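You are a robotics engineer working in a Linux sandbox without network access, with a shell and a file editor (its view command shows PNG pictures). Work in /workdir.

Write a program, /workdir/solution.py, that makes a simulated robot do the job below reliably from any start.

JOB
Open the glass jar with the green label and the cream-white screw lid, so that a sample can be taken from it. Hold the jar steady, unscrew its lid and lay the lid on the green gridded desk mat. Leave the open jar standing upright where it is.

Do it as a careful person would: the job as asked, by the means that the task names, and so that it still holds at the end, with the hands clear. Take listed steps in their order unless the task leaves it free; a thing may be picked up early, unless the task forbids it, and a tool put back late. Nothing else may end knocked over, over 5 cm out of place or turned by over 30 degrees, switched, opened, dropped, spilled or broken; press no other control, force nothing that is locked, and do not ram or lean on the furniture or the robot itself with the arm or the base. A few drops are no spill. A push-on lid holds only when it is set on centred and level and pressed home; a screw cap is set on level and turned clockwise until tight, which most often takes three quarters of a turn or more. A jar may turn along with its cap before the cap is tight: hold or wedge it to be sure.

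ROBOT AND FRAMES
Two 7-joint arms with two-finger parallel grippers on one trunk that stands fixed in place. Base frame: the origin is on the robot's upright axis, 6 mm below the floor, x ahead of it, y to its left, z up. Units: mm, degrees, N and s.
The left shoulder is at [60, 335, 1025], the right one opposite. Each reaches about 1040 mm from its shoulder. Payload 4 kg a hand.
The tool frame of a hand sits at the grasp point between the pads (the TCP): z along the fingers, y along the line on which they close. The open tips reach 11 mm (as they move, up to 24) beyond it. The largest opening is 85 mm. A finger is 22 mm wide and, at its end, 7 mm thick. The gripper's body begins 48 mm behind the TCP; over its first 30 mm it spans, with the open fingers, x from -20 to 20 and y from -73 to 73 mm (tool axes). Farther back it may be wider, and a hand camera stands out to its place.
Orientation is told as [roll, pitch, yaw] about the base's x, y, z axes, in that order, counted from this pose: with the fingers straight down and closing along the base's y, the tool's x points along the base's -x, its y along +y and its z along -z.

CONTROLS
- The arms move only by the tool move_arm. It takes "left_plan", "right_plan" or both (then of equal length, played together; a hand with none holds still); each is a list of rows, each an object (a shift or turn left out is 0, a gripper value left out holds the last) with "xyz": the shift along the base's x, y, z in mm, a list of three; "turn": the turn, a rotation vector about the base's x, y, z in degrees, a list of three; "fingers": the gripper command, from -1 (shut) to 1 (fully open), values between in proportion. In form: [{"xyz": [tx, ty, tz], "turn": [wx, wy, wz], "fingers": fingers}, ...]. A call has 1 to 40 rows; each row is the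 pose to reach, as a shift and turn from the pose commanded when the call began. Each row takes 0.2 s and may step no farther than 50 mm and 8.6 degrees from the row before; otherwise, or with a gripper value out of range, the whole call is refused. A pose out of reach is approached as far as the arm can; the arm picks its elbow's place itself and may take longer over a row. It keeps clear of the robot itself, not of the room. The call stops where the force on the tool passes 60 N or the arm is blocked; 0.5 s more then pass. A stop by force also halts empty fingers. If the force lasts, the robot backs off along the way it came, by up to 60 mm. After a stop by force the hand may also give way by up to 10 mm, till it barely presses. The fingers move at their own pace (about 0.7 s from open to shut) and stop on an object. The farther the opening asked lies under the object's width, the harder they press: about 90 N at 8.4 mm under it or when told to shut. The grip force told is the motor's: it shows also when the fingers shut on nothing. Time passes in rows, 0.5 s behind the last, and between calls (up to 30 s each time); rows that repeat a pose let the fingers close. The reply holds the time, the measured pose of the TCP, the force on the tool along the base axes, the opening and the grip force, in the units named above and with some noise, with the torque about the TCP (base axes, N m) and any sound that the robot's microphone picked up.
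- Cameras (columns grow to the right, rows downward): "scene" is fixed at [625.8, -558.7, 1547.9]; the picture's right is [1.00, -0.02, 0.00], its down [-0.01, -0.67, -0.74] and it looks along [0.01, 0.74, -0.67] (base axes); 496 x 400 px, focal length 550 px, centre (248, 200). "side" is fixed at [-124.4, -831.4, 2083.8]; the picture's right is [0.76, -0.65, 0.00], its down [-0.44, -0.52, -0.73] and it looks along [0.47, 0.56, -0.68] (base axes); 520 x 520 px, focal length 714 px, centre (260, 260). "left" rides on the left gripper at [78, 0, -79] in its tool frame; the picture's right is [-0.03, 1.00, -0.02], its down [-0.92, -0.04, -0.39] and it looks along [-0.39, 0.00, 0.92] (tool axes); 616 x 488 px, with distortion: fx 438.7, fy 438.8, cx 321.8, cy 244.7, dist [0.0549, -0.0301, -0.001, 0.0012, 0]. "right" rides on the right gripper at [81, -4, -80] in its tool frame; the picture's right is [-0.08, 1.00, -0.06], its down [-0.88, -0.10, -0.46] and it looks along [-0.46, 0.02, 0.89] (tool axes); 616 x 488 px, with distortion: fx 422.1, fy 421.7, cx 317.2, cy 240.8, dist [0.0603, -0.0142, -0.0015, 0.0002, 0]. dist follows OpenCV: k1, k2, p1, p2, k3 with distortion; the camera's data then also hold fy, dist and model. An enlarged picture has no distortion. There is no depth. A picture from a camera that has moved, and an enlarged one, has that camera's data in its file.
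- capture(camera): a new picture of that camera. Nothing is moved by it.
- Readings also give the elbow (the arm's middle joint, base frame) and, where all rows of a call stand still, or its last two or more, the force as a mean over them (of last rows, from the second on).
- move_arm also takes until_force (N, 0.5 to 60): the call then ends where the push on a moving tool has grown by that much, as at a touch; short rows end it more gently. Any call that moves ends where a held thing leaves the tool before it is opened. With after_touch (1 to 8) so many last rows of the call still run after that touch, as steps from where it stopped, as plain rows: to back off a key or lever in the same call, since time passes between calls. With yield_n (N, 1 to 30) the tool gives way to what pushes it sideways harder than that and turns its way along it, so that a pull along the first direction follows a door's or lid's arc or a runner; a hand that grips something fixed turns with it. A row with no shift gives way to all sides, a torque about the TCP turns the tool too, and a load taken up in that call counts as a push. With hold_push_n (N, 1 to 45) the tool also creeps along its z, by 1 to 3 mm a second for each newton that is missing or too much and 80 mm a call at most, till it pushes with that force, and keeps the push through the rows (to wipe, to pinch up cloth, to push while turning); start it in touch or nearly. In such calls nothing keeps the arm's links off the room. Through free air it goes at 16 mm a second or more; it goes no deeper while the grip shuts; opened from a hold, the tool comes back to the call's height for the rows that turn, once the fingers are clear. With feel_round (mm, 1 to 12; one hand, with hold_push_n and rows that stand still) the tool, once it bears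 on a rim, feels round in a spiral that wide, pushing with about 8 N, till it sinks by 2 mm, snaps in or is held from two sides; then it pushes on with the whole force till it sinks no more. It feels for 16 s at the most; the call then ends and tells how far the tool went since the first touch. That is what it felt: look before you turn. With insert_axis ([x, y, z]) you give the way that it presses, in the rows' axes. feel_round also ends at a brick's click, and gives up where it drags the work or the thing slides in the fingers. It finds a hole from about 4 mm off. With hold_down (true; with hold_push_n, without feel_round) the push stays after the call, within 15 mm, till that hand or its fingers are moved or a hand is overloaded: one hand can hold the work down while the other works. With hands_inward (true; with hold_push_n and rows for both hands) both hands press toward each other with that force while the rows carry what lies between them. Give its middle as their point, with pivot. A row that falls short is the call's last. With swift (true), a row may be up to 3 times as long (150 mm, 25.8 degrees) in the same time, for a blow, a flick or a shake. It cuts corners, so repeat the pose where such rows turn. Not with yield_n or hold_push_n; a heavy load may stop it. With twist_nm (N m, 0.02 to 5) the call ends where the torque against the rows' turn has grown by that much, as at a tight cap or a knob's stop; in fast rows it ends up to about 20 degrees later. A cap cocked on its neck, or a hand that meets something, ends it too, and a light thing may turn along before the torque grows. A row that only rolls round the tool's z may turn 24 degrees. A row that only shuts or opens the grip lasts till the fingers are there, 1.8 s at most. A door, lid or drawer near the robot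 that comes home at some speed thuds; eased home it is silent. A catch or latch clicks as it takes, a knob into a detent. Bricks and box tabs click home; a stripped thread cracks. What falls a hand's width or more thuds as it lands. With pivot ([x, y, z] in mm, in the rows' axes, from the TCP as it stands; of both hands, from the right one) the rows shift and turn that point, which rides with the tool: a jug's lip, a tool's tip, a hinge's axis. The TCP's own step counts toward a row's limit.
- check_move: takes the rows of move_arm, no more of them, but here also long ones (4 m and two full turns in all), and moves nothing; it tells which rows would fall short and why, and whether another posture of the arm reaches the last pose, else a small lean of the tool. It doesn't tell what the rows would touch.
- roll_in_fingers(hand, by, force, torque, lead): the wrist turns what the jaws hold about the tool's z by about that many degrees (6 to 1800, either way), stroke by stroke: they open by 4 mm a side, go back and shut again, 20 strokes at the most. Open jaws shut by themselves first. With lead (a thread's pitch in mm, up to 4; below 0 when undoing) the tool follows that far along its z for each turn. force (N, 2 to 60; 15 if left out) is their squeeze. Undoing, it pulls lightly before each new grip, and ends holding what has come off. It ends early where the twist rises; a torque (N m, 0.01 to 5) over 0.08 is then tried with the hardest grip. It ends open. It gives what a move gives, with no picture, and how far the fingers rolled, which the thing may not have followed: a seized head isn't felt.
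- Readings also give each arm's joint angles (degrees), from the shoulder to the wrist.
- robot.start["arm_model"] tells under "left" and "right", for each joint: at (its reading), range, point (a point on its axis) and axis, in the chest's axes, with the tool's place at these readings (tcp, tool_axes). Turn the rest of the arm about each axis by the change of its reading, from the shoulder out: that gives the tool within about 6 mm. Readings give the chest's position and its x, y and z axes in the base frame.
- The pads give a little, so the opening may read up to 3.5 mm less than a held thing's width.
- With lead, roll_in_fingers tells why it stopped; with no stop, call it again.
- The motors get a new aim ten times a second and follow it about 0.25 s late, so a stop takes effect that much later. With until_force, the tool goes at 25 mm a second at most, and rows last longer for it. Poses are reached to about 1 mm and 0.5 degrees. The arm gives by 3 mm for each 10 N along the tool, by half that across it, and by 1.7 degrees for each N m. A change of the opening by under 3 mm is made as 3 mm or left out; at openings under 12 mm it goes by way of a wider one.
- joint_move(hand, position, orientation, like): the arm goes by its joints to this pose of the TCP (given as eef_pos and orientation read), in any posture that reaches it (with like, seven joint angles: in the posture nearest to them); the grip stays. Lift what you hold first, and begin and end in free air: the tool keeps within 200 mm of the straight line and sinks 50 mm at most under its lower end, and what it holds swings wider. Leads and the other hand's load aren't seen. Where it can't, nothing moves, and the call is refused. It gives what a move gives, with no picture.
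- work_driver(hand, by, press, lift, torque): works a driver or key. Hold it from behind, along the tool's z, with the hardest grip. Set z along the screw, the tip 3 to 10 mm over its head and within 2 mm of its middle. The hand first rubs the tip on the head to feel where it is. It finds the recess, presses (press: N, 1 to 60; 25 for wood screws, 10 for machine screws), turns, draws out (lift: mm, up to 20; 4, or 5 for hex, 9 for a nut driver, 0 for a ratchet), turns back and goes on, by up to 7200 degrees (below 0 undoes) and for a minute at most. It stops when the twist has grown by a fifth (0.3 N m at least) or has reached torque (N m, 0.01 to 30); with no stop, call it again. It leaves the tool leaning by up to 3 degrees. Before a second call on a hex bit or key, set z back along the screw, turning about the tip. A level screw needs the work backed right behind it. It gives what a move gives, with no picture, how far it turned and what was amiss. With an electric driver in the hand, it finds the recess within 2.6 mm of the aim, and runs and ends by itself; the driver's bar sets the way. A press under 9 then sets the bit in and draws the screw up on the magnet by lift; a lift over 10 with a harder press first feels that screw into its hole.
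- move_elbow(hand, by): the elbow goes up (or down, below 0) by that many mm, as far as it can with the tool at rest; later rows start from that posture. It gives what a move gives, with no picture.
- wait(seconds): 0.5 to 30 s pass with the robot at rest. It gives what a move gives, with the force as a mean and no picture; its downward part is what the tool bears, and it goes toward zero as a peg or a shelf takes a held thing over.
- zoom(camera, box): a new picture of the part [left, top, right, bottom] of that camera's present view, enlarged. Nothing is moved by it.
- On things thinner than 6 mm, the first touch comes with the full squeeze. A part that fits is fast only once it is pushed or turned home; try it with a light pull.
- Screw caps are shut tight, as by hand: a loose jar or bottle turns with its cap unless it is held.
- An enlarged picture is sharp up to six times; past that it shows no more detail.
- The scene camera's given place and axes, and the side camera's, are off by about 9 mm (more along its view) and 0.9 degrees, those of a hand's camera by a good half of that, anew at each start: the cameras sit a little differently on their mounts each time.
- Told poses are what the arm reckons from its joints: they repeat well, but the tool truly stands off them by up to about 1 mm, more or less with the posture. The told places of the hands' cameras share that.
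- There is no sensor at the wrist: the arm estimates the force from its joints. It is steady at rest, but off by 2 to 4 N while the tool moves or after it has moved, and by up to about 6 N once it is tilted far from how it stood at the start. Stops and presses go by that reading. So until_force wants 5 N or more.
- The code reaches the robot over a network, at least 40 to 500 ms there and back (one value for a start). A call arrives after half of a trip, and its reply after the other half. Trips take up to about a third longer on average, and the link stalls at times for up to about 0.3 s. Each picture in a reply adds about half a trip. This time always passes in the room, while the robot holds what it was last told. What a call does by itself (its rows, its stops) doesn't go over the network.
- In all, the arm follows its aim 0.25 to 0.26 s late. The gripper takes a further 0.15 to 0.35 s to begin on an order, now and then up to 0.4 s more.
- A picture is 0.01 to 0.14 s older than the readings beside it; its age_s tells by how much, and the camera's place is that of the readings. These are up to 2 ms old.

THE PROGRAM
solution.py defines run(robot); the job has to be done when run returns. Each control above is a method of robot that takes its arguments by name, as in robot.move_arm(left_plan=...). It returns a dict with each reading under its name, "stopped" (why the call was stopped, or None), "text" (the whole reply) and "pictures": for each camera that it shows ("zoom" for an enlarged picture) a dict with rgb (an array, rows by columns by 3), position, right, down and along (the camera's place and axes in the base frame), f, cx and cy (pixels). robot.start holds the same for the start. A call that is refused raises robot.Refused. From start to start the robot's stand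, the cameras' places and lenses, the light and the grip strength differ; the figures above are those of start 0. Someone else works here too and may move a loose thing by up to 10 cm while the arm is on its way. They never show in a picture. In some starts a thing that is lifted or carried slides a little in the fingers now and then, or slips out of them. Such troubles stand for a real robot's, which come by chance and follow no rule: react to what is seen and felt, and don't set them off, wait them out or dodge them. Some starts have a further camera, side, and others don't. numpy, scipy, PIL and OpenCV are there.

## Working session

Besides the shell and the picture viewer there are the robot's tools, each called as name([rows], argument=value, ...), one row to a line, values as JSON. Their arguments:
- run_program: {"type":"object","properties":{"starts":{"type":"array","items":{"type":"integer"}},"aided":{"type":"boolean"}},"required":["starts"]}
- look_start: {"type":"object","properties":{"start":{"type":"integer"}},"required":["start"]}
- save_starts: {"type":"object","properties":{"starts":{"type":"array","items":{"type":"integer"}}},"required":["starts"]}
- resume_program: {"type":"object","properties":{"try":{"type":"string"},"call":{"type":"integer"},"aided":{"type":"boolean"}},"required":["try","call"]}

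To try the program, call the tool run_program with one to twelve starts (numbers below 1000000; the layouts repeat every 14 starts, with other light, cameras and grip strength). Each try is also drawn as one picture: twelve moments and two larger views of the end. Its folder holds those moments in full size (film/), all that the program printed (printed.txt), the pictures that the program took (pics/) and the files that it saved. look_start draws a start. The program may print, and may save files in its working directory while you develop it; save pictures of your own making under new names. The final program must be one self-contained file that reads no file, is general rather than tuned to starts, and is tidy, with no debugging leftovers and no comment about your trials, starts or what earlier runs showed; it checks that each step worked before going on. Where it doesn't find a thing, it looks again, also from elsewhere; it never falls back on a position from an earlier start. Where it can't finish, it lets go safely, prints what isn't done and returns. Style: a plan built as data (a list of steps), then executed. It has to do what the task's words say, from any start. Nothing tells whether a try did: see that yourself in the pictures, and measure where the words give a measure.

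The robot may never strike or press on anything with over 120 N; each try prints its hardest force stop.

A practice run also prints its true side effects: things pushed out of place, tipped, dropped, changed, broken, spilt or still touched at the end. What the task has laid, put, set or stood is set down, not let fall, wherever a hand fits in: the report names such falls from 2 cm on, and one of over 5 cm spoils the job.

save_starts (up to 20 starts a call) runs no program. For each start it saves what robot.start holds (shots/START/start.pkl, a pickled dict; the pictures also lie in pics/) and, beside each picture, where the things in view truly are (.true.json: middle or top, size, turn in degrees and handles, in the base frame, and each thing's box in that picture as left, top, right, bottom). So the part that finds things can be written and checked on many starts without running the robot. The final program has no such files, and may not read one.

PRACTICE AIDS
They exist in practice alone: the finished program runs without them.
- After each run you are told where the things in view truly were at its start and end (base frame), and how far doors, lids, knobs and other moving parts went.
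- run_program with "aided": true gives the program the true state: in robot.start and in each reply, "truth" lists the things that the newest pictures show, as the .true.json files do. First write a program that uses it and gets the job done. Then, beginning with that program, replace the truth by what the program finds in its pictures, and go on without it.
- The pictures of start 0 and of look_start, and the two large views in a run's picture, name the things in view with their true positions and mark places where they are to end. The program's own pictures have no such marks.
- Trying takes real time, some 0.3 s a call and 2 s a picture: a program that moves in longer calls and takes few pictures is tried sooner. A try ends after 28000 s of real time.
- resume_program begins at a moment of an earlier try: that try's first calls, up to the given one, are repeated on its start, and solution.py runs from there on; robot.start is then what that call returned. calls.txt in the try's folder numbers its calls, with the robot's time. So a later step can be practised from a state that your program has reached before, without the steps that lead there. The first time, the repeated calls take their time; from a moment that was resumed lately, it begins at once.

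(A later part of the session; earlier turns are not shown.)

View /workdir/pics/ov_scene.png

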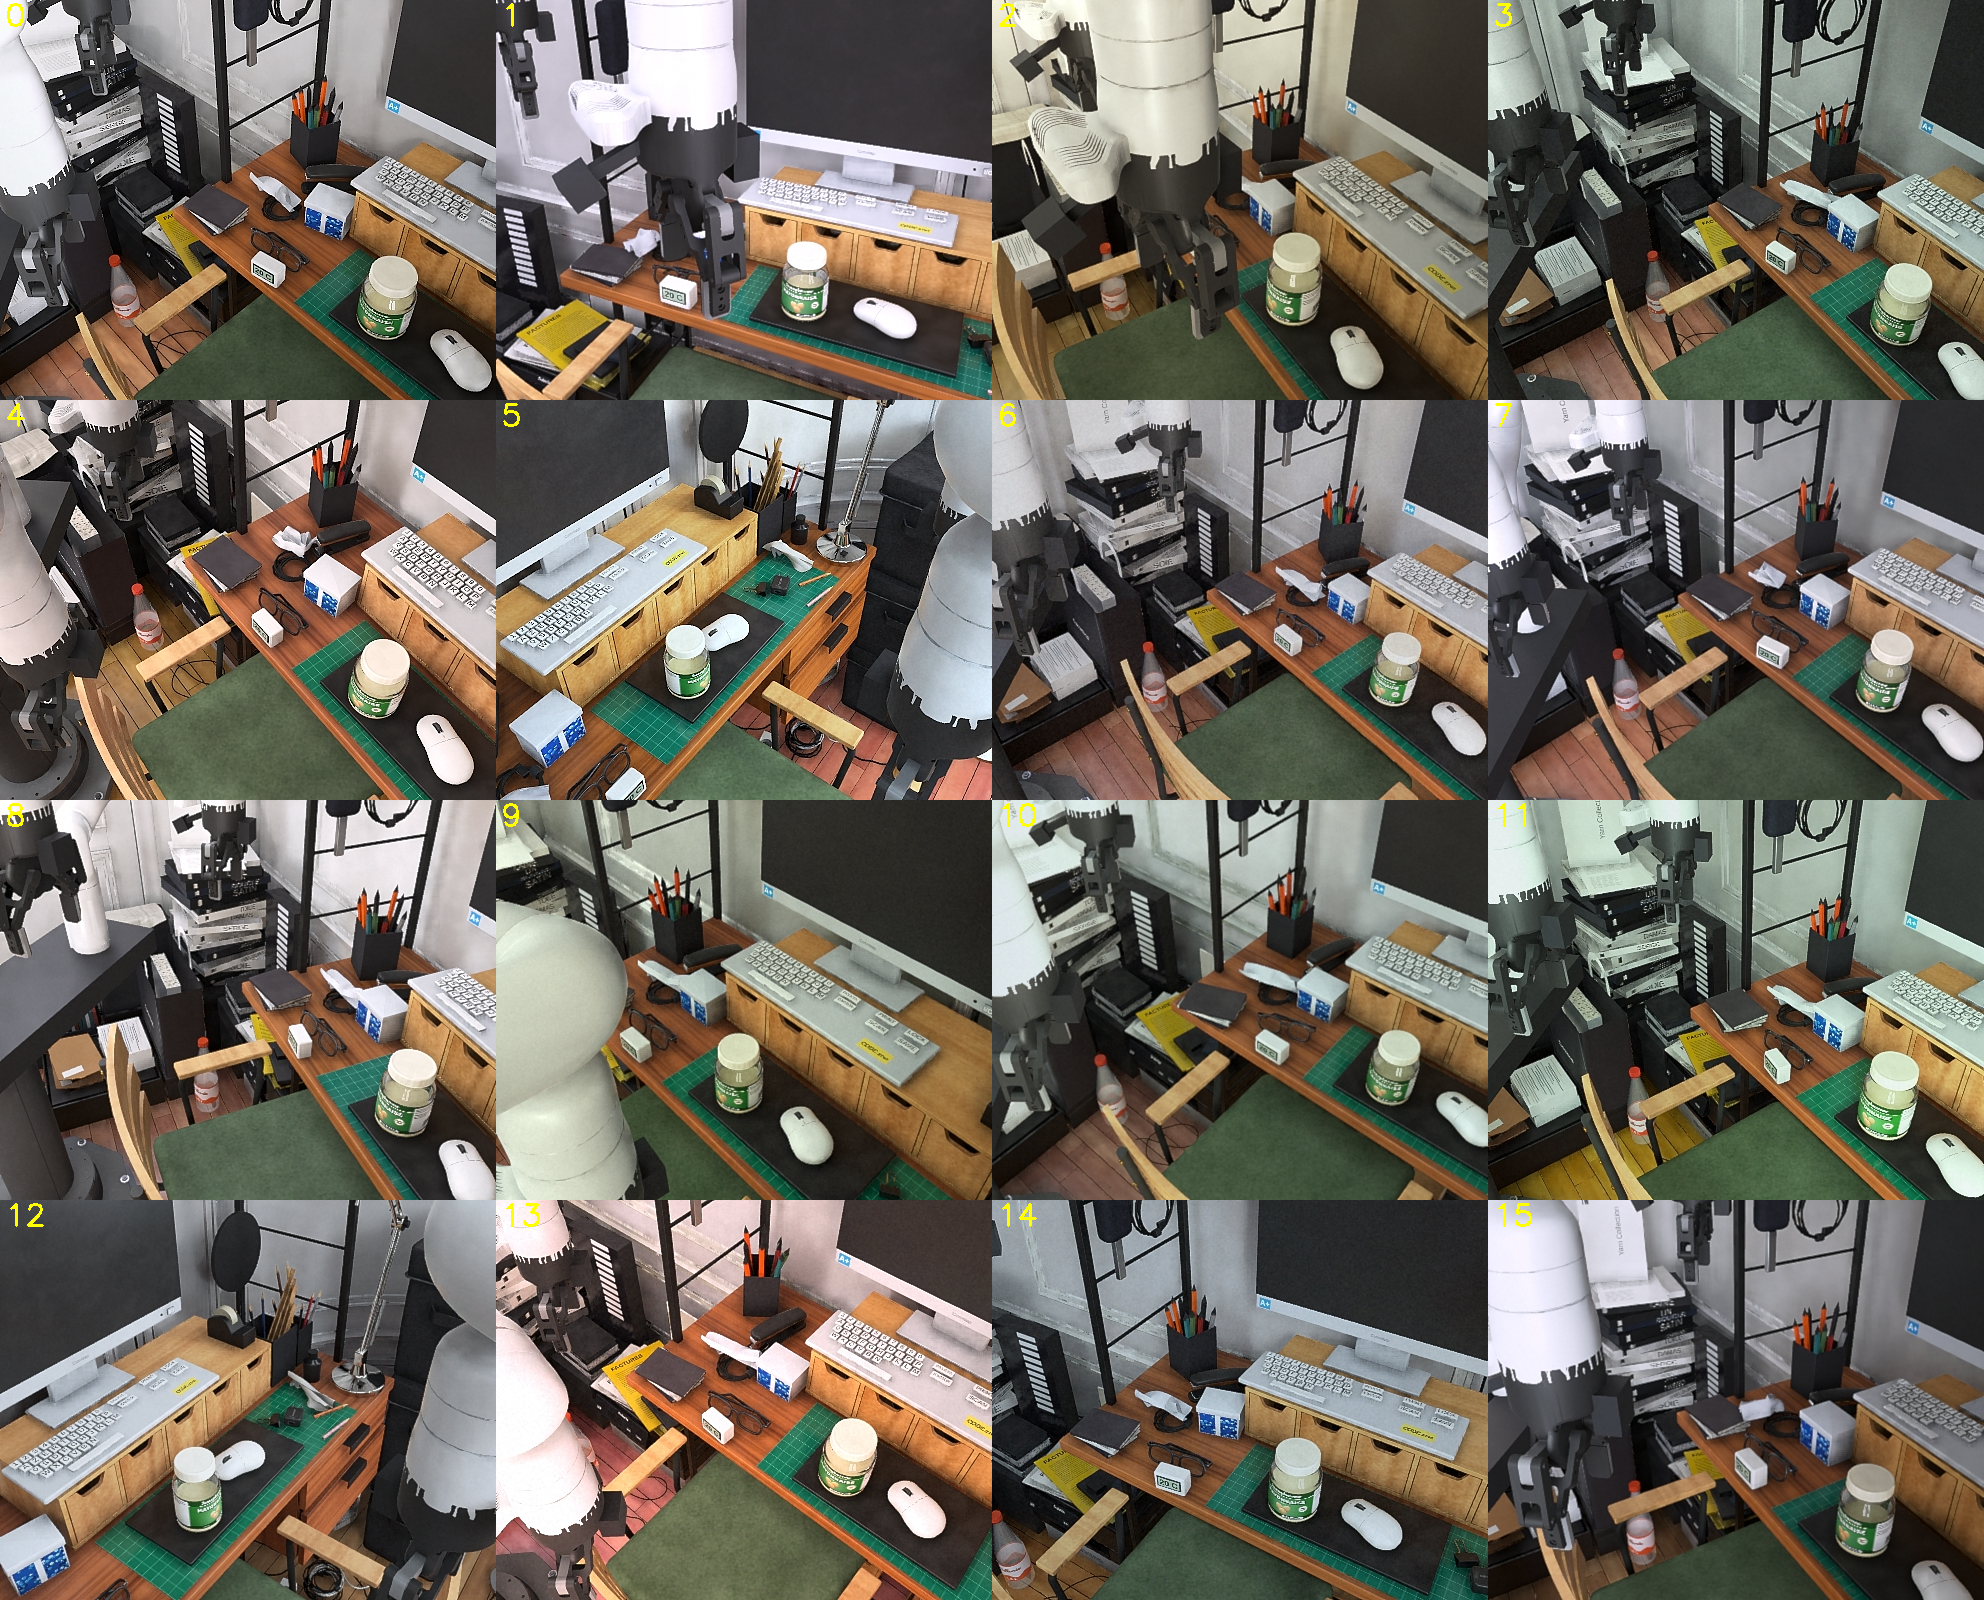

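View /workdir/pics/ov_side.png

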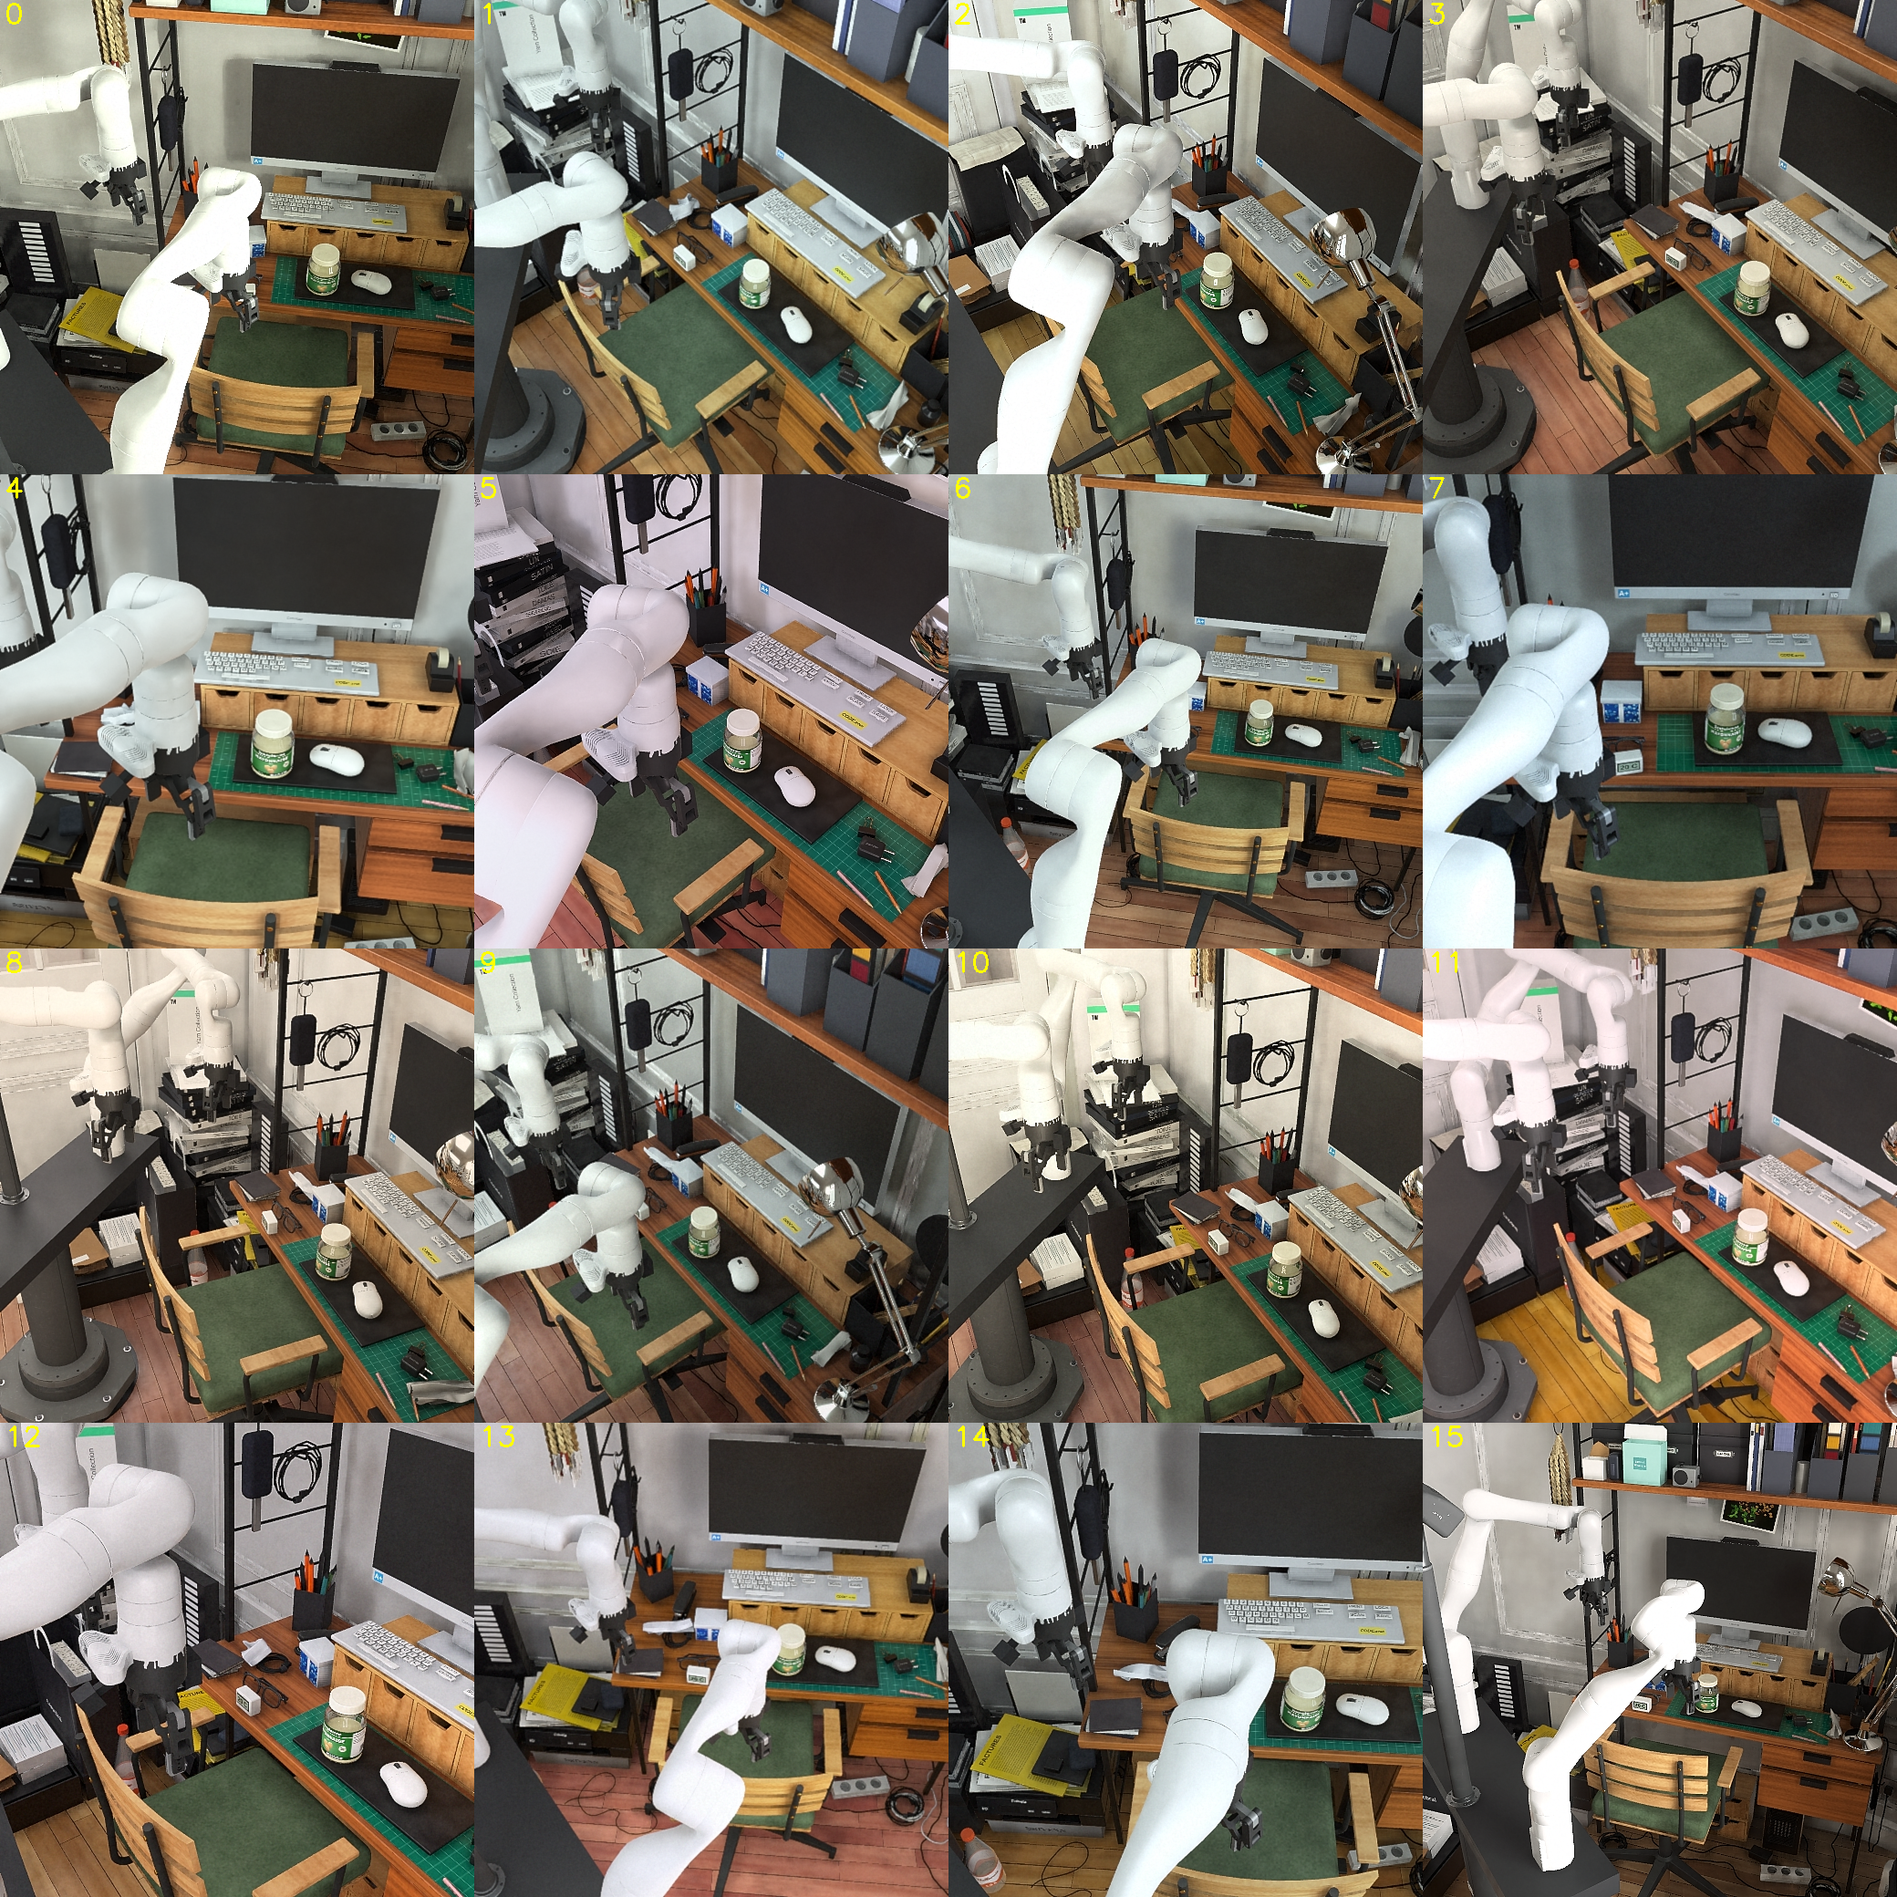

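```bash
cd /workdir; python3 - <<'E'
import json,glob
for s in [5,16,2]:
    th={}
    for f in glob.glob(f'shots/{s}/pics/*.true.json'):
        for t in json.load(open(f))['things']: th[t['name']+str(t.get('centre'))]=t
    print(s)
    for t in th.values(): print('  ',t)
E
```

```text
5
   {'name': 'mayonnaise jar', 'centre': [841.0, 0.0, 820.0], 'size': [75.0, 75.0, 112.0], 'yaw': -89.0, 'tilt': 0, 'foot_top_z': [764.0, 876.0], 'box': [126, 427, 200, 492]}
   {'name': 'lid', 'centre': [841.0, 0.0, 871.0], 'size': [64.0, 63.0, 15.0], 'yaw': -89.0, 'tilt': 0, 'foot_top_z': [864.0, 879.0]}
   {'name': 'colour pencil', 'centre': [782.0, -345.0, 758.0], 'size': [7.0, 6.0, 85.0], 'yaw': 173.0, 'tilt': 90, 'foot_top_z': [754.0, 763.0]}
   {'name': 'computer mouse', 'centre': [862.0, -125.0, 780.0], 'size': [60.0, 101.0, 33.0], 'yaw': -19.0, 'tilt': 0, 'foot_top_z': [764.0, 797.0]}
   {'name': 'gridded desk mat', 'centre': [860.0, -142.0, 754.0], 'size': [561.0, 175.0, 3.0], 'yaw': -89.0, 'tilt': 0, 'foot_top_z': [753.0, 755.0], 'box': [-4, 392, 279, 493]}
16
   {'name': 'mayonnaise jar', 'centre': [700.0, -15.0, 804.0], 'size': [82.0, 82.0, 127.0], 'yaw': -93.0, 'tilt': 0, 'foot_top_z': [740.0, 867.0], 'box': [-9, 322, 113, 436]}
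   {'name': 'desk thermometer', 'centre': [650.0, 213.0, 750.0], 'size': [60.0, 30.0, 40.0], 'yaw': -91.0, 'tilt': 0, 'foot_top_z': [730.0, 770.0], 'box': [237, 297, 289, 336]}
   {'name': 'desk lamp head', 'centre': [673.0, -387.0, 1231.0], 'handles': [[635.0, -387.0, 1162.0]], 'moves': 'turns', 'axis': [1.0, -0.06, 0.0], 'pivot': [648.0, -493.0, 1190.0], 'now': -0.0, 'shut_open': [-70.0, 15.0]}
   {'name': 'lid', 'centre': [700.0, -15.0, 862.0], 'size': [70.0, 69.0, 17.0], 'yaw': -93.0, 'tilt': 0, 'foot_top_z': [853.0, 870.0], 'box': [-10, 397, 55, 469]}
   {'name': 'folded glasses', 'centre': [704.0, 210.0, 750.0], 'size': [129.0, 46.0, 42.0], 'yaw': -88.0, 'tilt': 0, 'foot_top_z': [730.0, 771.0], 'box': [210, 329, 313, 365]}
   {'name': 'key case', 'centre': [827.0, 395.0, 1147.0], 'size': [37.0, 65.0, 292.0], 'yaw': -93.0, 'tilt': 0, 'foot_top_z': [1001.0, 1293.0]}
   {'name': 'pocket notebook', 'centre': [695.0, 372.0, 751.0], 'size': [112.0, 83.0, 9.0], 'yaw': -85.0, 'tilt': 0, 'foot_top_z': [747.0, 755.0], 'box': [344, 314, 437, 379]}
   {'name': 'pocket notebook', 'centre': [695.0, 375.0, 742.0], 'size': [112.0, 83.0, 9.0], 'yaw': -93.0, 'tilt': 0, 'foot_top_z': [738.0, 747.0], 'box': [343, 312, 440, 370]}
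   {'name': 'pocket notebook', 'centre': [695.0, 379.0, 734.0], 'size': [112.0, 83.0, 9.0], 'yaw': -101.0, 'tilt': 0, 'foot_top_z': [730.0, 738.0], 'box': [342, 303, 442, 360]}
   {'name': 'pin box lid', 'centre': [815.0, 189.0, 788.0], 'size': [83.0, 61.0, 13.0], 'yaw': -93.0, 'tilt': 0, 'foot_top_z': [781.0, 795.0], 'box': [211, 421, 279, 467]}
   {'name': 'computer mouse', 'centre': [710.0, -146.0, 759.0], 'size': [60.0, 105.0, 38.0], 'yaw': -23.0, 'tilt': 0, 'foot_top_z': [740.0, 778.0], 'box': [-8, 352, 8, 384]}
   {'name': 'desk lamp upper arm', 'centre': [646.0, -526.0, 1151.0], 'handles': [[644.0, -553.0, 1117.0]], 'moves': 'turns', 'axis': [1.0, -0.06, 0.0], 'pivot': [641.0, -614.0, 1044.0], 'now': -0.1, 'shut_open': [-30.0, 30.0]}
   {'name': 'colour pencil', 'centre': [615.0, -353.0, 735.0], 'size': [7.0, 6.0, 84.0], 'yaw': 169.0, 'tilt': 90, 'foot_top_z': [731.0, 740.0]}
   {'name': 'coiled phone lead', 'centre': [792.0, 279.0, 740.0], 'size': [78.0, 78.0, 20.0], 'yaw': -93.0, 'tilt': 0, 'foot_top_z': [730.0, 750.0], 'box': [285, 372, 347, 417]}
   {'name': 'gridded desk mat', 'centre': [707.0, -156.0, 731.0], 'size': [526.0, 173.0, 3.0], 'yaw': -93.0, 'tilt': 0, 'foot_top_z': [730.0, 732.0], 'box': [-9, 288, 188, 410]}
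   {'name': 'keyboard w key', 'centre': [871.0, 122.0, 859.0], 'handles': [[871.0, 122.0, 861.0]], 'moves': 'slides', 'axis': [0.0, 0.0, -1.0], 'now': -0.0, 'shut_open': [0.0, 2.0]}
2
   {'name': 'mayonnaise jar', 'centre': [700.0, -15.0, 804.0], 'size': [82.0, 82.0, 127.0], 'yaw': -93.0, 'tilt': 0, 'foot_top_z': [740.0, 867.0], 'box': [0, 314, 135, 404]}
   {'name': 'desk thermometer', 'centre': [650.0, 213.0, 750.0], 'size': [60.0, 30.0, 40.0], 'yaw': -91.0, 'tilt': 0, 'foot_top_z': [730.0, 770.0], 'box': [283, 290, 345, 334]}
   {'name': 'lid', 'centre': [700.0, -15.0, 862.0], 'size': [70.0, 69.0, 17.0], 'yaw': -93.0, 'tilt': 0, 'foot_top_z': [853.0, 870.0], 'box': [-18, 395, 57, 472]}
   {'name': 'folded glasses', 'centre': [704.0, 210.0, 750.0], 'size': [129.0, 46.0, 42.0], 'yaw': -88.0, 'tilt': 0, 'foot_top_z': [730.0, 771.0], 'box': [249, 327, 370, 371]}
   {'name': 'desk lamp head', 'centre': [673.0, -387.0, 1231.0], 'handles': [[635.0, -387.0, 1162.0]], 'moves': 'turns', 'axis': [1.0, -0.06, 0.0], 'pivot': [648.0, -493.0, 1190.0], 'now': -0.0, 'shut_open': [-70.0, 15.0]}
   {'name': 'key case', 'centre': [827.0, 395.0, 1147.0], 'size': [37.0, 65.0, 292.0], 'yaw': -93.0, 'tilt': 0, 'foot_top_z': [1001.0, 1293.0]}
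   {'name': 'pocket notebook', 'centre': [695.0, 372.0, 751.0], 'size': [112.0, 83.0, 9.0], 'yaw': -85.0, 'tilt': 0, 'foot_top_z': [747.0, 755.0], 'box': [406, 312, 525, 390]}
   {'name': 'pin box lid', 'centre': [815.0, 189.0, 788.0], 'size': [83.0, 61.0, 13.0], 'yaw': -93.0, 'tilt': 0, 'foot_top_z': [781.0, 795.0], 'box': [247, 436, 329, 490]}
   {'name': 'pocket notebook', 'centre': [695.0, 375.0, 742.0], 'size': [112.0, 83.0, 9.0], 'yaw': -93.0, 'tilt': 0, 'foot_top_z': [738.0, 747.0], 'box': [403, 308, 527, 380]}
   {'name': 'keyboard space key', 'centre': [844.0, 47.0, 859.0], 'handles': [[844.0, 47.0, 861.0]], 'moves': 'slides', 'axis': [0.0, 0.0, -1.0], 'now': -0.0, 'shut_open': [0.0, 2.0]}
   {'name': 'pocket notebook', 'centre': [695.0, 379.0, 734.0], 'size': [112.0, 83.0, 9.0], 'yaw': -101.0, 'tilt': 0, 'foot_top_z': [730.0, 738.0], 'box': [401, 298, 530, 368]}
   {'name': 'keyboard w key', 'centre': [871.0, 122.0, 859.0], 'handles': [[871.0, 122.0, 861.0]], 'moves': 'slides', 'axis': [0.0, 0.0, -1.0], 'now': -0.0, 'shut_open': [0.0, 2.0]}
   {'name': 'keyboard x key', 'centre': [870.0, 104.0, 859.0], 'handles': [[870.0, 104.0, 861.0]], 'moves': 'slides', 'axis': [0.0, 0.0, -1.0], 'now': -0.0, 'shut_open': [0.0, 2.0]}
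   {'name': 'keyboard c key', 'centre': [869.0, 86.0, 859.0], 'handles': [[869.0, 86.0, 861.0]], 'moves': 'slides', 'axis': [0.0, 0.0, -1.0], 'now': -0.0, 'shut_open': [0.0, 2.0]}
   {'name': 'keyboard v key', 'centre': [868.0, 69.0, 859.0], 'handles': [[868.0, 69.0, 861.0]], 'moves': 'slides', 'axis': [0.0, 0.0, -1.0], 'now': -0.0, 'shut_open': [0.0, 2.0]}
   {'name': 'desk lamp upper arm', 'centre': [646.0, -526.0, 1151.0], 'handles': [[644.0, -553.0, 1117.0]], 'moves': 'turns', 'axis': [1.0, -0.06, 0.0], 'pivot': [641.0, -614.0, 1044.0], 'now': -0.1, 'shut_open': [-30.0, 30.0]}
```

look_start(start=5)

```text
t: 0.0
left_eef_pos: [425.9, 173.1, 1112.6]
left_orientation: [0.0, 0.0, 0.1]
left_ft_force: [0.0, 0.0, 0.0]
left_wrist_torque: [0.0, 0.0, 0.0]
left_width: 85.1
left_grip_force: 0.1
left_joint angles: [-1.9, 14.2, -33.2, 80.3, 7.7, 87.8, 149.2]
left_elbow: [159.0, 340.0, 1434.0]
right_eef_pos: [516.7, -168.5, 1032.0]
right_orientation: [0.0, 0.0, 0.0]
right_ft_force: [0.0, 0.0, 0.0]
right_wrist_torque: [0.0, 0.0, 0.0]
right_width: 85.1
right_grip_force: 0.1
right_joint angles: [-6.1, 31.0, -43.8, 76.1, 21.2, 81.1, 143.3]
right_elbow: [270.8, -359.9, 1388.1]
chest position: [0.0, 0.2, 1024.9]
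chest axes: [[1.0, 0.0003, 0.0], [-0.0003, 1.0, 0.0], [0.0, 0.0, 1.0]]
pictures: runs/002_start5/pics/000_scene.png, runs/002_start5/pics/000_right.png, runs/002_start5/pics/000_left.png, runs/002_start5/pics/000_side.png
```

View /workdir/runs/002_start5/pics/000_scene.png

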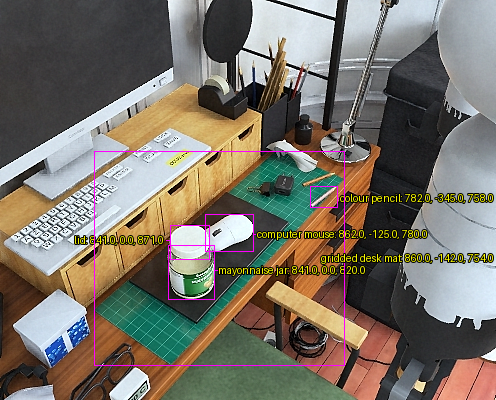

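View /workdir/runs/002_start5/pics/000_right.png

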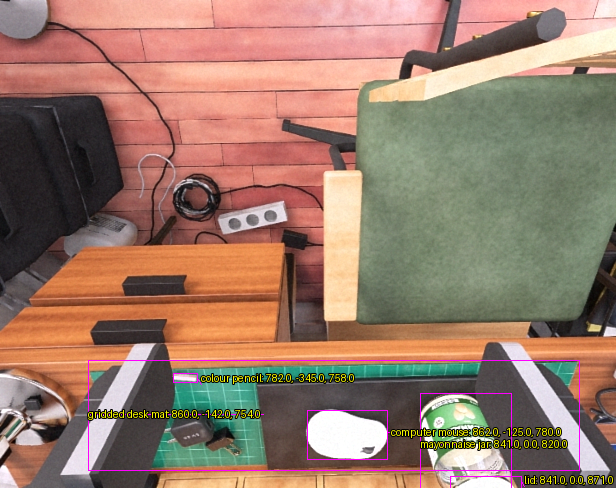

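```bash
cd /workdir; cat > solution.py <<'E'
import numpy as np, pickle
def proj(p,P):
    d=np.asarray(P,float)-p['position']; z=d@p['along']
    return p['cx']+p['f']*(d@p['right'])/z, p['cy']+p['f']*(d@p['down'])/z, z
def run(robot):
    print([m for m in dir(robot) if not m.startswith('_')])
    tr=robot.start['truth']
    print(tr)
    things=tr['things'] if isinstance(tr,dict) else tr
    jar=[t for t in things if t['name']=='mayonnaise jar'][0]
    out={}
    for c in ['scene','side']:
        p=robot.start['pictures'][c]
        u,v,z=proj(p,jar['centre']); h=p['f']*95/z
        r=robot.zoom(camera=c,box=[int(u-h),int(v-h),int(u+h),int(v+h)])
        print(r['text']); print({k:(v if k!='rgb' else v.shape) for k,v in r['pictures']['zoom'].items()})
        out[c]=r['pictures']['zoom']
    r=robot.capture(camera='left'); print(r['text'], list(r))
    p=np.array(robot.start['right_eef_pos']); t=np.array(jar['centre'])+[0,0,55]
    r=robot.check_move(right_plan=[{'xyz':list(t-p)}]); print(r['text'], list(r))
    r=robot.move_arm(right_plan=[{'xyz':[0,0,10]}]); print(r['text'], list(r), list(r['pictures']))
    pickle.dump(out,open('z.pkl','wb'))
E
```

```text
(no output)
```

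run_program(starts=[0,13,5], aided=true)

```text
start 0: the program ran to its end; ended at 2 s after 5 calls; force stops 0; side effects: none; picture: runs/003_start0/film.png
truly, at the start (base frame, mm): mayonnaise jar middle [859.0, -45.0, 836.0], turned -49.0 degrees; key case middle [654.0, 345.0, 1194.0], turned -49.0 degrees; pocket notebook middle [575.0, 232.0, 788.0], turned -41.0 degrees; pocket notebook middle [573.0, 235.0, 778.0], turned -49.0 degrees; coiled headphone lead middle [738.0, 418.0, 1146.0], turned -49.0 degrees; pocket notebook middle [570.0, 238.0, 769.0], turned -57.0 degrees; cord sample ring middle [550.0, 380.0, 1506.0], turned -48.0 degrees; desk thermometer middle [672.0, 64.0, 786.0], turned -39.0 degrees; crumpled tissue middle [698.0, 271.0, 792.0], its own corners [[651.0, 327.0, 797.0], [671.0, 303.0, 772.0], [735.0, 216.0, 785.0], [708.0, 210.0, 816.0]], 27% lying open; folded glasses middle [699.0, 121.0, 783.0], turned -44.0 degrees
truly, at the end (base frame, mm): mayonnaise jar middle [859.0, -45.0, 836.0], turned -49.0 degrees; key case middle [654.0, 345.0, 1194.0], turned -49.0 degrees; pocket notebook middle [575.0, 232.0, 788.0], turned -41.0 degrees; pocket notebook middle [573.0, 235.0, 778.0], turned -49.0 degrees; coiled headphone lead middle [738.0, 418.0, 1146.0], turned -49.0 degrees; pocket notebook middle [570.0, 238.0, 769.0], turned -57.0 degrees; cord sample ring middle [550.0, 380.0, 1506.0], turned -48.0 degrees; desk thermometer middle [672.0, 64.0, 786.0], turned -39.0 degrees; crumpled tissue middle [698.0, 271.0, 792.0], its own corners [[651.0, 327.0, 797.0], [671.0, 303.0, 772.0], [735.0, 216.0, 785.0], [708.0, 210.0, 816.0]], 27% lying open; folded glasses middle [699.0, 121.0, 783.0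], turned -44.0 degrees
, 'centre': [698.0, 271.0, 792.0], 'corners': [[673.0, 333.0, 773.0], [647.0, 323.0, 786.0], [714.0, 208.0, 806.0], [748.0, 224.0, 806.0]], 'top_z': 827.0, 'own_corners': [[651.0, 327.0, 797.0], [671.0, 303.0, 772.0], [735.0, 216.0, 785.0], [708.0, 210.0, 816.0]], 'lies_open': 0.27}, {'name': 'folded glasses', 'centre': [699.0, 121.0, 783.0], 'size': [138.0, 49.0, 37.0], 'yaw': -44.0, 'tilt': 0, 'foot_top_z': [764.0, 801.0]}]
3.31 times; it has an f, cx and cy of its own
{'position': array([ 625.8, -558.7, 1547.9]), 'right': array([ 0.9998, -0.0182,  0.    ]), 'down': array([-0.0123, -0.6745, -0.7381]), 'along': array([ 0.0135,  0.738 , -0.6746]), 'f': 1816.5, 'cx': -223.1, 'cy': -168.6, 'age_s': 0.101, 'rgb': (400, 496, 3)}
6.75 times; it has an f, cx and cy of its own
{'position': array([-124.4, -831.4, 2083.8]), 'right': array([ 0.7614, -0.6483,  0.    ]), 'down': array([-0.4428, -0.52  , -0.7304]), 'along': array([ 0.4736,  0.5562, -0.683 ]), 'f': 4824.1, 'cx': -391.7, 'cy': 81.0, 'age_s': 0.127, 'rgb': (520, 520, 3)}
taken ['stopped', 'text', 'taken', 'truth', 'pictures']
right hand would fall short: row 1 (row 1: joint 4 at its end (1 is at the shoulder); short by 169.0 mm and 0.0 degrees; no clear posture reaches the last pose from here) ['stopped', 'text', 'right hand would fall short', 'truth', 'pictures']
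t: 1.5
left_eef_pos: [420.6, 185.5, 1129.6]
left_orientation: [0.0, 0.0, 0.0]
left_ft_force: [0.2, 0.4, 0.3]
left_wrist_torque: [-0.06, 0.06, 0.0]
left_width: 85.2
left_grip_force: 0.0
left_joint angles: [-5.1, 12.9, -35.0, 78.9, 7.3, 90.5, 150.8]
left_elbow: [149.1, 345.1, 1436.0]
right_eef_pos: [426.5, -172.3, 1104.5]
right_orientation: [0.0, -0.1, 0.0]
right_ft_force: [-0.8, 2.0, -0.5]
right_wrist_torque: [-0.36, 0.07, -0.18]
right_width: 85.2
right_grip_force: 0.1
right_joint angles: [-6.9, 15.6, -40.7, 81.5, 10.1, 86.6, 146.7]
right_elbow: [167.1, -350.0, 1430.9]
right joints allow a turn about the tool's z of: [330.0, -30.0]
chest position: [0.0, -0.1, 1024.7]
chest axes: [[1.0, 0.0, 0.0], [0.0, 1.0, 0.0], [0.0, 0.0, 1.0]] ['stopped', 'text', 't', 'left_eef_pos', 'left_orientation', 'left_ft_force', 'left_wrist_torque', 'left_width', 'left_grip_force', 'left_joint angles', 'left_elbow', 'right_eef_pos', 'right_orientation', 'right_ft_force', 'right_wrist_torque', 'right_width', 'right_grip_force', 'right_joint angles', 'right_elbow', "right joints allow a turn about the tool's z of", 'chest position', 'chest axes', 'truth', 'pictures'] []

start 13: the program ran to its end; ended at 1 s after 5 calls; force stops 0; side effects: none; picture: runs/003_start13/film.png
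truly, at the start (base frame, mm): mayonnaise jar middle [871.0, 43.0, 843.0], turned -42.0 degrees; pocket notebook middle [555.0, 288.0, 790.0], turned -34.0 degrees; pocket notebook middle [552.0, 291.0, 782.0], turned -42.0 degrees; pocket notebook middle [549.0, 294.0, 774.0], turned -50.0 degrees; key case middle [621.0, 411.0, 1203.0], turned -42.0 degrees; desk thermometer middle [649.0, 153.0, 791.0], turned -47.0 degrees; folded glasses middle [691.0, 191.0, 789.0], turned -37.0 degrees; crumpled tissue middle [683.0, 341.0, 795.0], its own corners [[618.0, 372.0, 810.0], [634.0, 374.0, 774.0], [738.0, 296.0, 791.0], [730.0, 295.0, 822.0]], 28% lying open; coiled phone lead middle [692.0, 308.0, 782.0], turned -42.0 degrees; pin box lid middle [780.0, 268.0, 830.0], turned -42.0 degrees; coiled headphone lead middle [696.0, 494.0, 1155.0], turned -42.0 degrees; pin box middle [780.0, 268.0, 803.0], turned -42.0 degrees
truly, at the end (base frame, mm): mayonnaise jar middle [871.0, 43.0, 843.0], turned -42.0 degrees; pocket notebook middle [555.0, 288.0, 790.0], turned -34.0 degrees; pocket notebook middle [552.0, 291.0, 782.0], turned -42.0 degrees; pocket notebook middle [549.0, 294.0, 774.0], turned -50.0 degrees; key case middle [621.0, 411.0, 1203.0], turned -42.0 degrees; desk thermometer middle [649.0, 153.0, 791.0], turned -47.0 degrees; folded glasses middle [691.0, 191.0, 789.0], turned -37.0 degrees; crumpled tissue middle [683.0, 341.0, 795.0], its own corners [[618.0, 372.0, 810.0], [634.0, 374.0, 774.0], [738.0, 296.0, 791.0], [730.0, 295.0, 822.0]], 28% lying open; coiled phone lead middle [692.0, 308.0, 782.0], turned -42.0 degrees; pin box lid middle [780.0, 268.0, 830.0], turned -42.0 degrees; coiled headphone lead middle [696.0, 494.0, 1155.0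], turned -42.0 degrees; pin box middle [780.0, 268.0, 803.0], turned -42.0 degrees
pin box lid', 'centre': [780.0, 268.0, 830.0], 'size': [89.0, 66.0, 13.0], 'yaw': -42.0, 'tilt': 0, 'foot_top_z': [823.0, 837.0]}, {'name': 'coiled headphone lead', 'centre': [696.0, 494.0, 1155.0], 'size': [127.0, 127.0, 21.0], 'yaw': -42.0, 'tilt': 89, 'foot_top_z': [1092.0, 1219.0]}, {'name': 'pin box', 'centre': [780.0, 268.0, 803.0], 'size': [83.0, 60.0, 65.0], 'yaw': -42.0, 'tilt': 0, 'foot_top_z': [770.0, 835.0]}]
3.48 times; it has an f, cx and cy of its own
{'position': array([ 664.7, -427.6, 1621.7]), 'right': array([ 0.9999, -0.0173,  0.    ]), 'down': array([-0.0137, -0.7903, -0.6126]), 'along': array([ 0.0106,  0.6125, -0.7904]), 'f': 1911.3, 'cx': -167.7, 'cy': -13.9, 'age_s': 0.119, 'rgb': (400, 496, 3)}
6.75 times; it has an f, cx and cy of its own
{'position': array([  19.7, -723.1, 2188.5]), 'right': array([ 0.7918, -0.6108,  0.    ]), 'down': array([-0.4699, -0.6092, -0.6388]), 'along': array([ 0.3901,  0.5058, -0.7694]), 'f': 4824.1, 'cx': -303.9, 'cy': 283.6, 'age_s': 0.134, 'rgb': (520, 520, 3)}
taken ['stopped', 'text', 'taken', 'truth', 'pictures']
right hand would fall short: row 1 (row 1: joint 4 at its end (1 is at the shoulder); short by 212.0 mm and 0.0 degrees; no clear posture reaches the last pose from here) ['stopped', 'text', 'right hand would fall short', 'truth', 'pictures']
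t: 1.1
left_eef_pos: [430.4, 163.3, 1054.3]
left_orientation: [0.0, -0.1, 0.0]
left_ft_force: [-0.3, 0.5, -0.3]
left_wrist_torque: [-0.05, -0.1, -0.01]
left_width: 85.3
left_grip_force: 0.1
left_joint angles: [-15.6, 22.5, -57.4, 87.9, 19.1, 80.0, 136.9]
left_elbow: [208.2, 379.9, 1416.0]
right_eef_pos: [507.2, -194.3, 1048.1]
right_orientation: [0.0, -0.1, 0.0]
right_ft_force: [0.1, 0.1, -0.4]
right_wrist_torque: [0.01, 0.03, 0.01]
right_width: 85.3
right_grip_force: 0.0
right_joint angles: [-12.9, 29.9, -50.3, 77.2, 22.7, 83.2, 143.8]
right_elbow: [258.0, -382.9, 1391.8]
right joints allow a turn about the tool's z of: [350.0, -60.0]
chest position: [-0.2, 0.1, 1024.7]
chest axes: [[1.0, 0.0, 0.0], [0.0, 1.0, 0.0], [0.0, 0.0, 1.0]] ['stopped', 'text', 't', 'left_eef_pos', 'left_orientation', 'left_ft_force', 'left_wrist_torque', 'left_width', 'left_grip_force', 'left_joint angles', 'left_elbow', 'right_eef_pos', 'right_orientation', 'right_ft_force', 'right_wrist_torque', 'right_width', 'right_grip_force', 'right_joint angles', 'right_elbow', "right joints allow a turn about the tool's z of", 'chest position', 'chest axes', 'truth', 'pictures'] []

start 5: the program ran to its end; ended at 1 s after 5 calls; force stops 0; side effects: none; picture: runs/003_start5/film.png
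truly, at the start (base frame, mm): mayonnaise jar middle [841.0, 0.0, 820.0], turned -89.0 degrees; lid middle [841.0, 0.0, 871.0], turned -89.0 degrees; colour pencil middle [782.0, -345.0, 758.0], turned 173.0 degrees; computer mouse middle [862.0, -125.0, 780.0], turned -19.0 degrees; gridded desk mat middle [860.0, -142.0, 754.0], turned -89.0 degrees
truly, at the end (base frame, mm): mayonnaise jar middle [841.0, 0.0, 820.0], turned -89.0 degrees; lid middle [841.0, 0.0, 871.0], turned -89.0 degrees; colour pencil middle [782.0, -345.0, 758.0], turned 173.0 degrees; computer mouse middle [862.0, -125.0, 780.0], turned -19.0 degrees; gridded desk mat middle [860.0, -142.0, 754.0], turned -89.0 degrees
ame': 'colour pencil', 'centre': [782.0, -345.0, 758.0], 'size': [7.0, 6.0, 85.0], 'yaw': 173.0, 'tilt': 90, 'foot_top_z': [754.0, 763.0]}, {'name': 'computer mouse', 'centre': [862.0, -125.0, 780.0], 'size': [60.0, 101.0, 33.0], 'yaw': -19.0, 'tilt': 0, 'foot_top_z': [764.0, 797.0]}, {'name': 'gridded desk mat', 'centre': [860.0, -142.0, 754.0], 'size': [561.0, 175.0, 3.0], 'yaw': -89.0, 'tilt': 0, 'foot_top_z': [753.0, 755.0]}]
3.60 times; it has an f, cx and cy of its own
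{'position': array([ 383.1,  426.2, 1535.6]), 'right': array([-0.7944, -0.6073,  0.    ]), 'down': array([-0.4065,  0.5317, -0.743 ]), 'along': array([ 0.4513, -0.5903, -0.6693]), 'f': 1980.2, 'cx': 471.4, 'cy': -50.5, 'age_s': 0.064, 'rgb': (400, 496, 3)}
4.95 times; it has an f, cx and cy of its own
{'position': array([ 202.2, -651. , 1734.1]), 'right': array([ 0.7554, -0.6553,  0.    ]), 'down': array([-0.4411, -0.5084, -0.7396]), 'along': array([ 0.4846,  0.5587, -0.6731]), 'f': 3537.7, 'cx': 109.0, 'cy': 89.1, 'age_s': 0.082, 'rgb': (520, 520, 3)}
taken ['stopped', 'text', 'taken', 'truth', 'pictures']
right hand would fall short: row 1 (row 1: joint 4 at its end (1 is at the shoulder); short by 159.0 mm and 0.0 degrees; no clear posture reaches the last pose from here) ['stopped', 'text', 'right hand would fall short', 'truth', 'pictures']
t: 1.4
left_eef_pos: [425.9, 173.1, 1112.6]
left_orientation: [0.0, 0.0, 0.1]
left_ft_force: [0.1, 0.0, 0.0]
left_wrist_torque: [0.0, 0.01, -0.01]
left_width: 85.1
left_grip_force: 0.2
left_joint angles: [-1.9, 14.2, -33.2, 80.3, 7.7, 87.7, 149.2]
left_elbow: [159.0, 340.0, 1434.0]
right_eef_pos: [516.6, -169.1, 1042.3]
right_orientation: [0.0, 0.0, 0.0]
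right_ft_force: [-0.1, -0.8, -0.7]
right_wrist_torque: [0.12, -0.06, -0.12]
right_width: 85.1
right_grip_force: 0.0
right_joint angles: [-6.1, 30.6, -44.0, 74.7, 20.9, 82.7, 143.7]
right_elbow: [269.0, -359.1, 1389.0]
right joints allow a turn about the tool's z of: [350.0, -60.0]
chest position: [0.0, 0.2, 1024.9]
chest axes: [[1.0, 0.0, 0.0], [0.0, 1.0, 0.0], [0.0, 0.0, 1.0]] ['stopped', 'text', 't', 'left_eef_pos', 'left_orientation', 'left_ft_force', 'left_wrist_torque', 'left_width', 'left_grip_force', 'left_joint angles', 'left_elbow', 'right_eef_pos', 'right_orientation', 'right_ft_force', 'right_wrist_torque', 'right_width', 'right_grip_force', 'right_joint angles', 'right_elbow', "right joints allow a turn about the tool's z of", 'chest position', 'chest axes', 'truth', 'pictures'] []
```

```bash
cd /workdir; ls -R runs/003_start0; head -c 600 runs/003_start0/printed.txt; cat runs/003_start0/calls.txt; python3 - <<'E'
import pickle,cv2,numpy as np
rows=[]
for c in ['scene','side']:
    r=[]
    for s in [0,13,5]:
        z=pickle.load(open(f'runs/003_start{s}/z.pkl','rb'))[c]
        im=np.zeros((520,520,3),np.uint8); h,w=z['rgb'].shape[:2]; im[:h,:w]=z['rgb'][...,::-1]; r.append(im)
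    rows.append(np.hstack(r))
cv2.imwrite('pics/z.png',np.vstack(rows))
E
```

```text
runs/003_start0:
calls.txt
film
film.png
pics
printed.txt
solution.py
z.pkl

runs/003_start0/film:
00_0s.png
01_0s.png
02_0s.png
03_0s.png
04_0s.png
05_0s.png
06_2s.png
07_2s.png
08_2s.png
09_2s.png
10_2s.png
11_2s.png

runs/003_start0/pics:
000_left.json
000_left.png
000_right.json
000_right.png
000_scene.json
000_scene.png
000_side.json
000_side.png
001_zoom.json
001_zoom.png
002_zoom.json
002_zoom.png
003_left.json
003_left.png
['Refused', 'start']
[{'name': 'mayonnaise jar', 'centre': [859.0, -45.0, 836.0], 'size': [86.0, 86.0, 122.0], 'yaw': -49.0, 'tilt': 0, 'foot_top_z': [775.0, 897.0]}, {'name': 'key case', 'centre': [654.0, 345.0, 1194.0], 'size': [38.0, 67.0, 300.0], 'yaw': -49.0, 'tilt': 0, 'foot_top_z': [1044.0, 1344.0]}, {'name': 'pocket notebook', 'centre': [575.0, 232.0, 788.0], 'size': [111.0, 79.0, 9.0], 'yaw': -41.0, 'tilt': 0, 'foot_top_z': [783.0, 792.0]}, {'name': 'pocket notebook', 'centre': [573.0, 235.0, 778.0], 'size': [111.0, 79.0, 9.0], 'yaw': -49.0, 'tilt': 0, 'foot_top_z': [774.0, 783.0]}, {1 0.1 s zoom
2 0.3 s zoom
3 0.5 s capture
4 0.7 s check_move
5 1.5 s move_arm
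```

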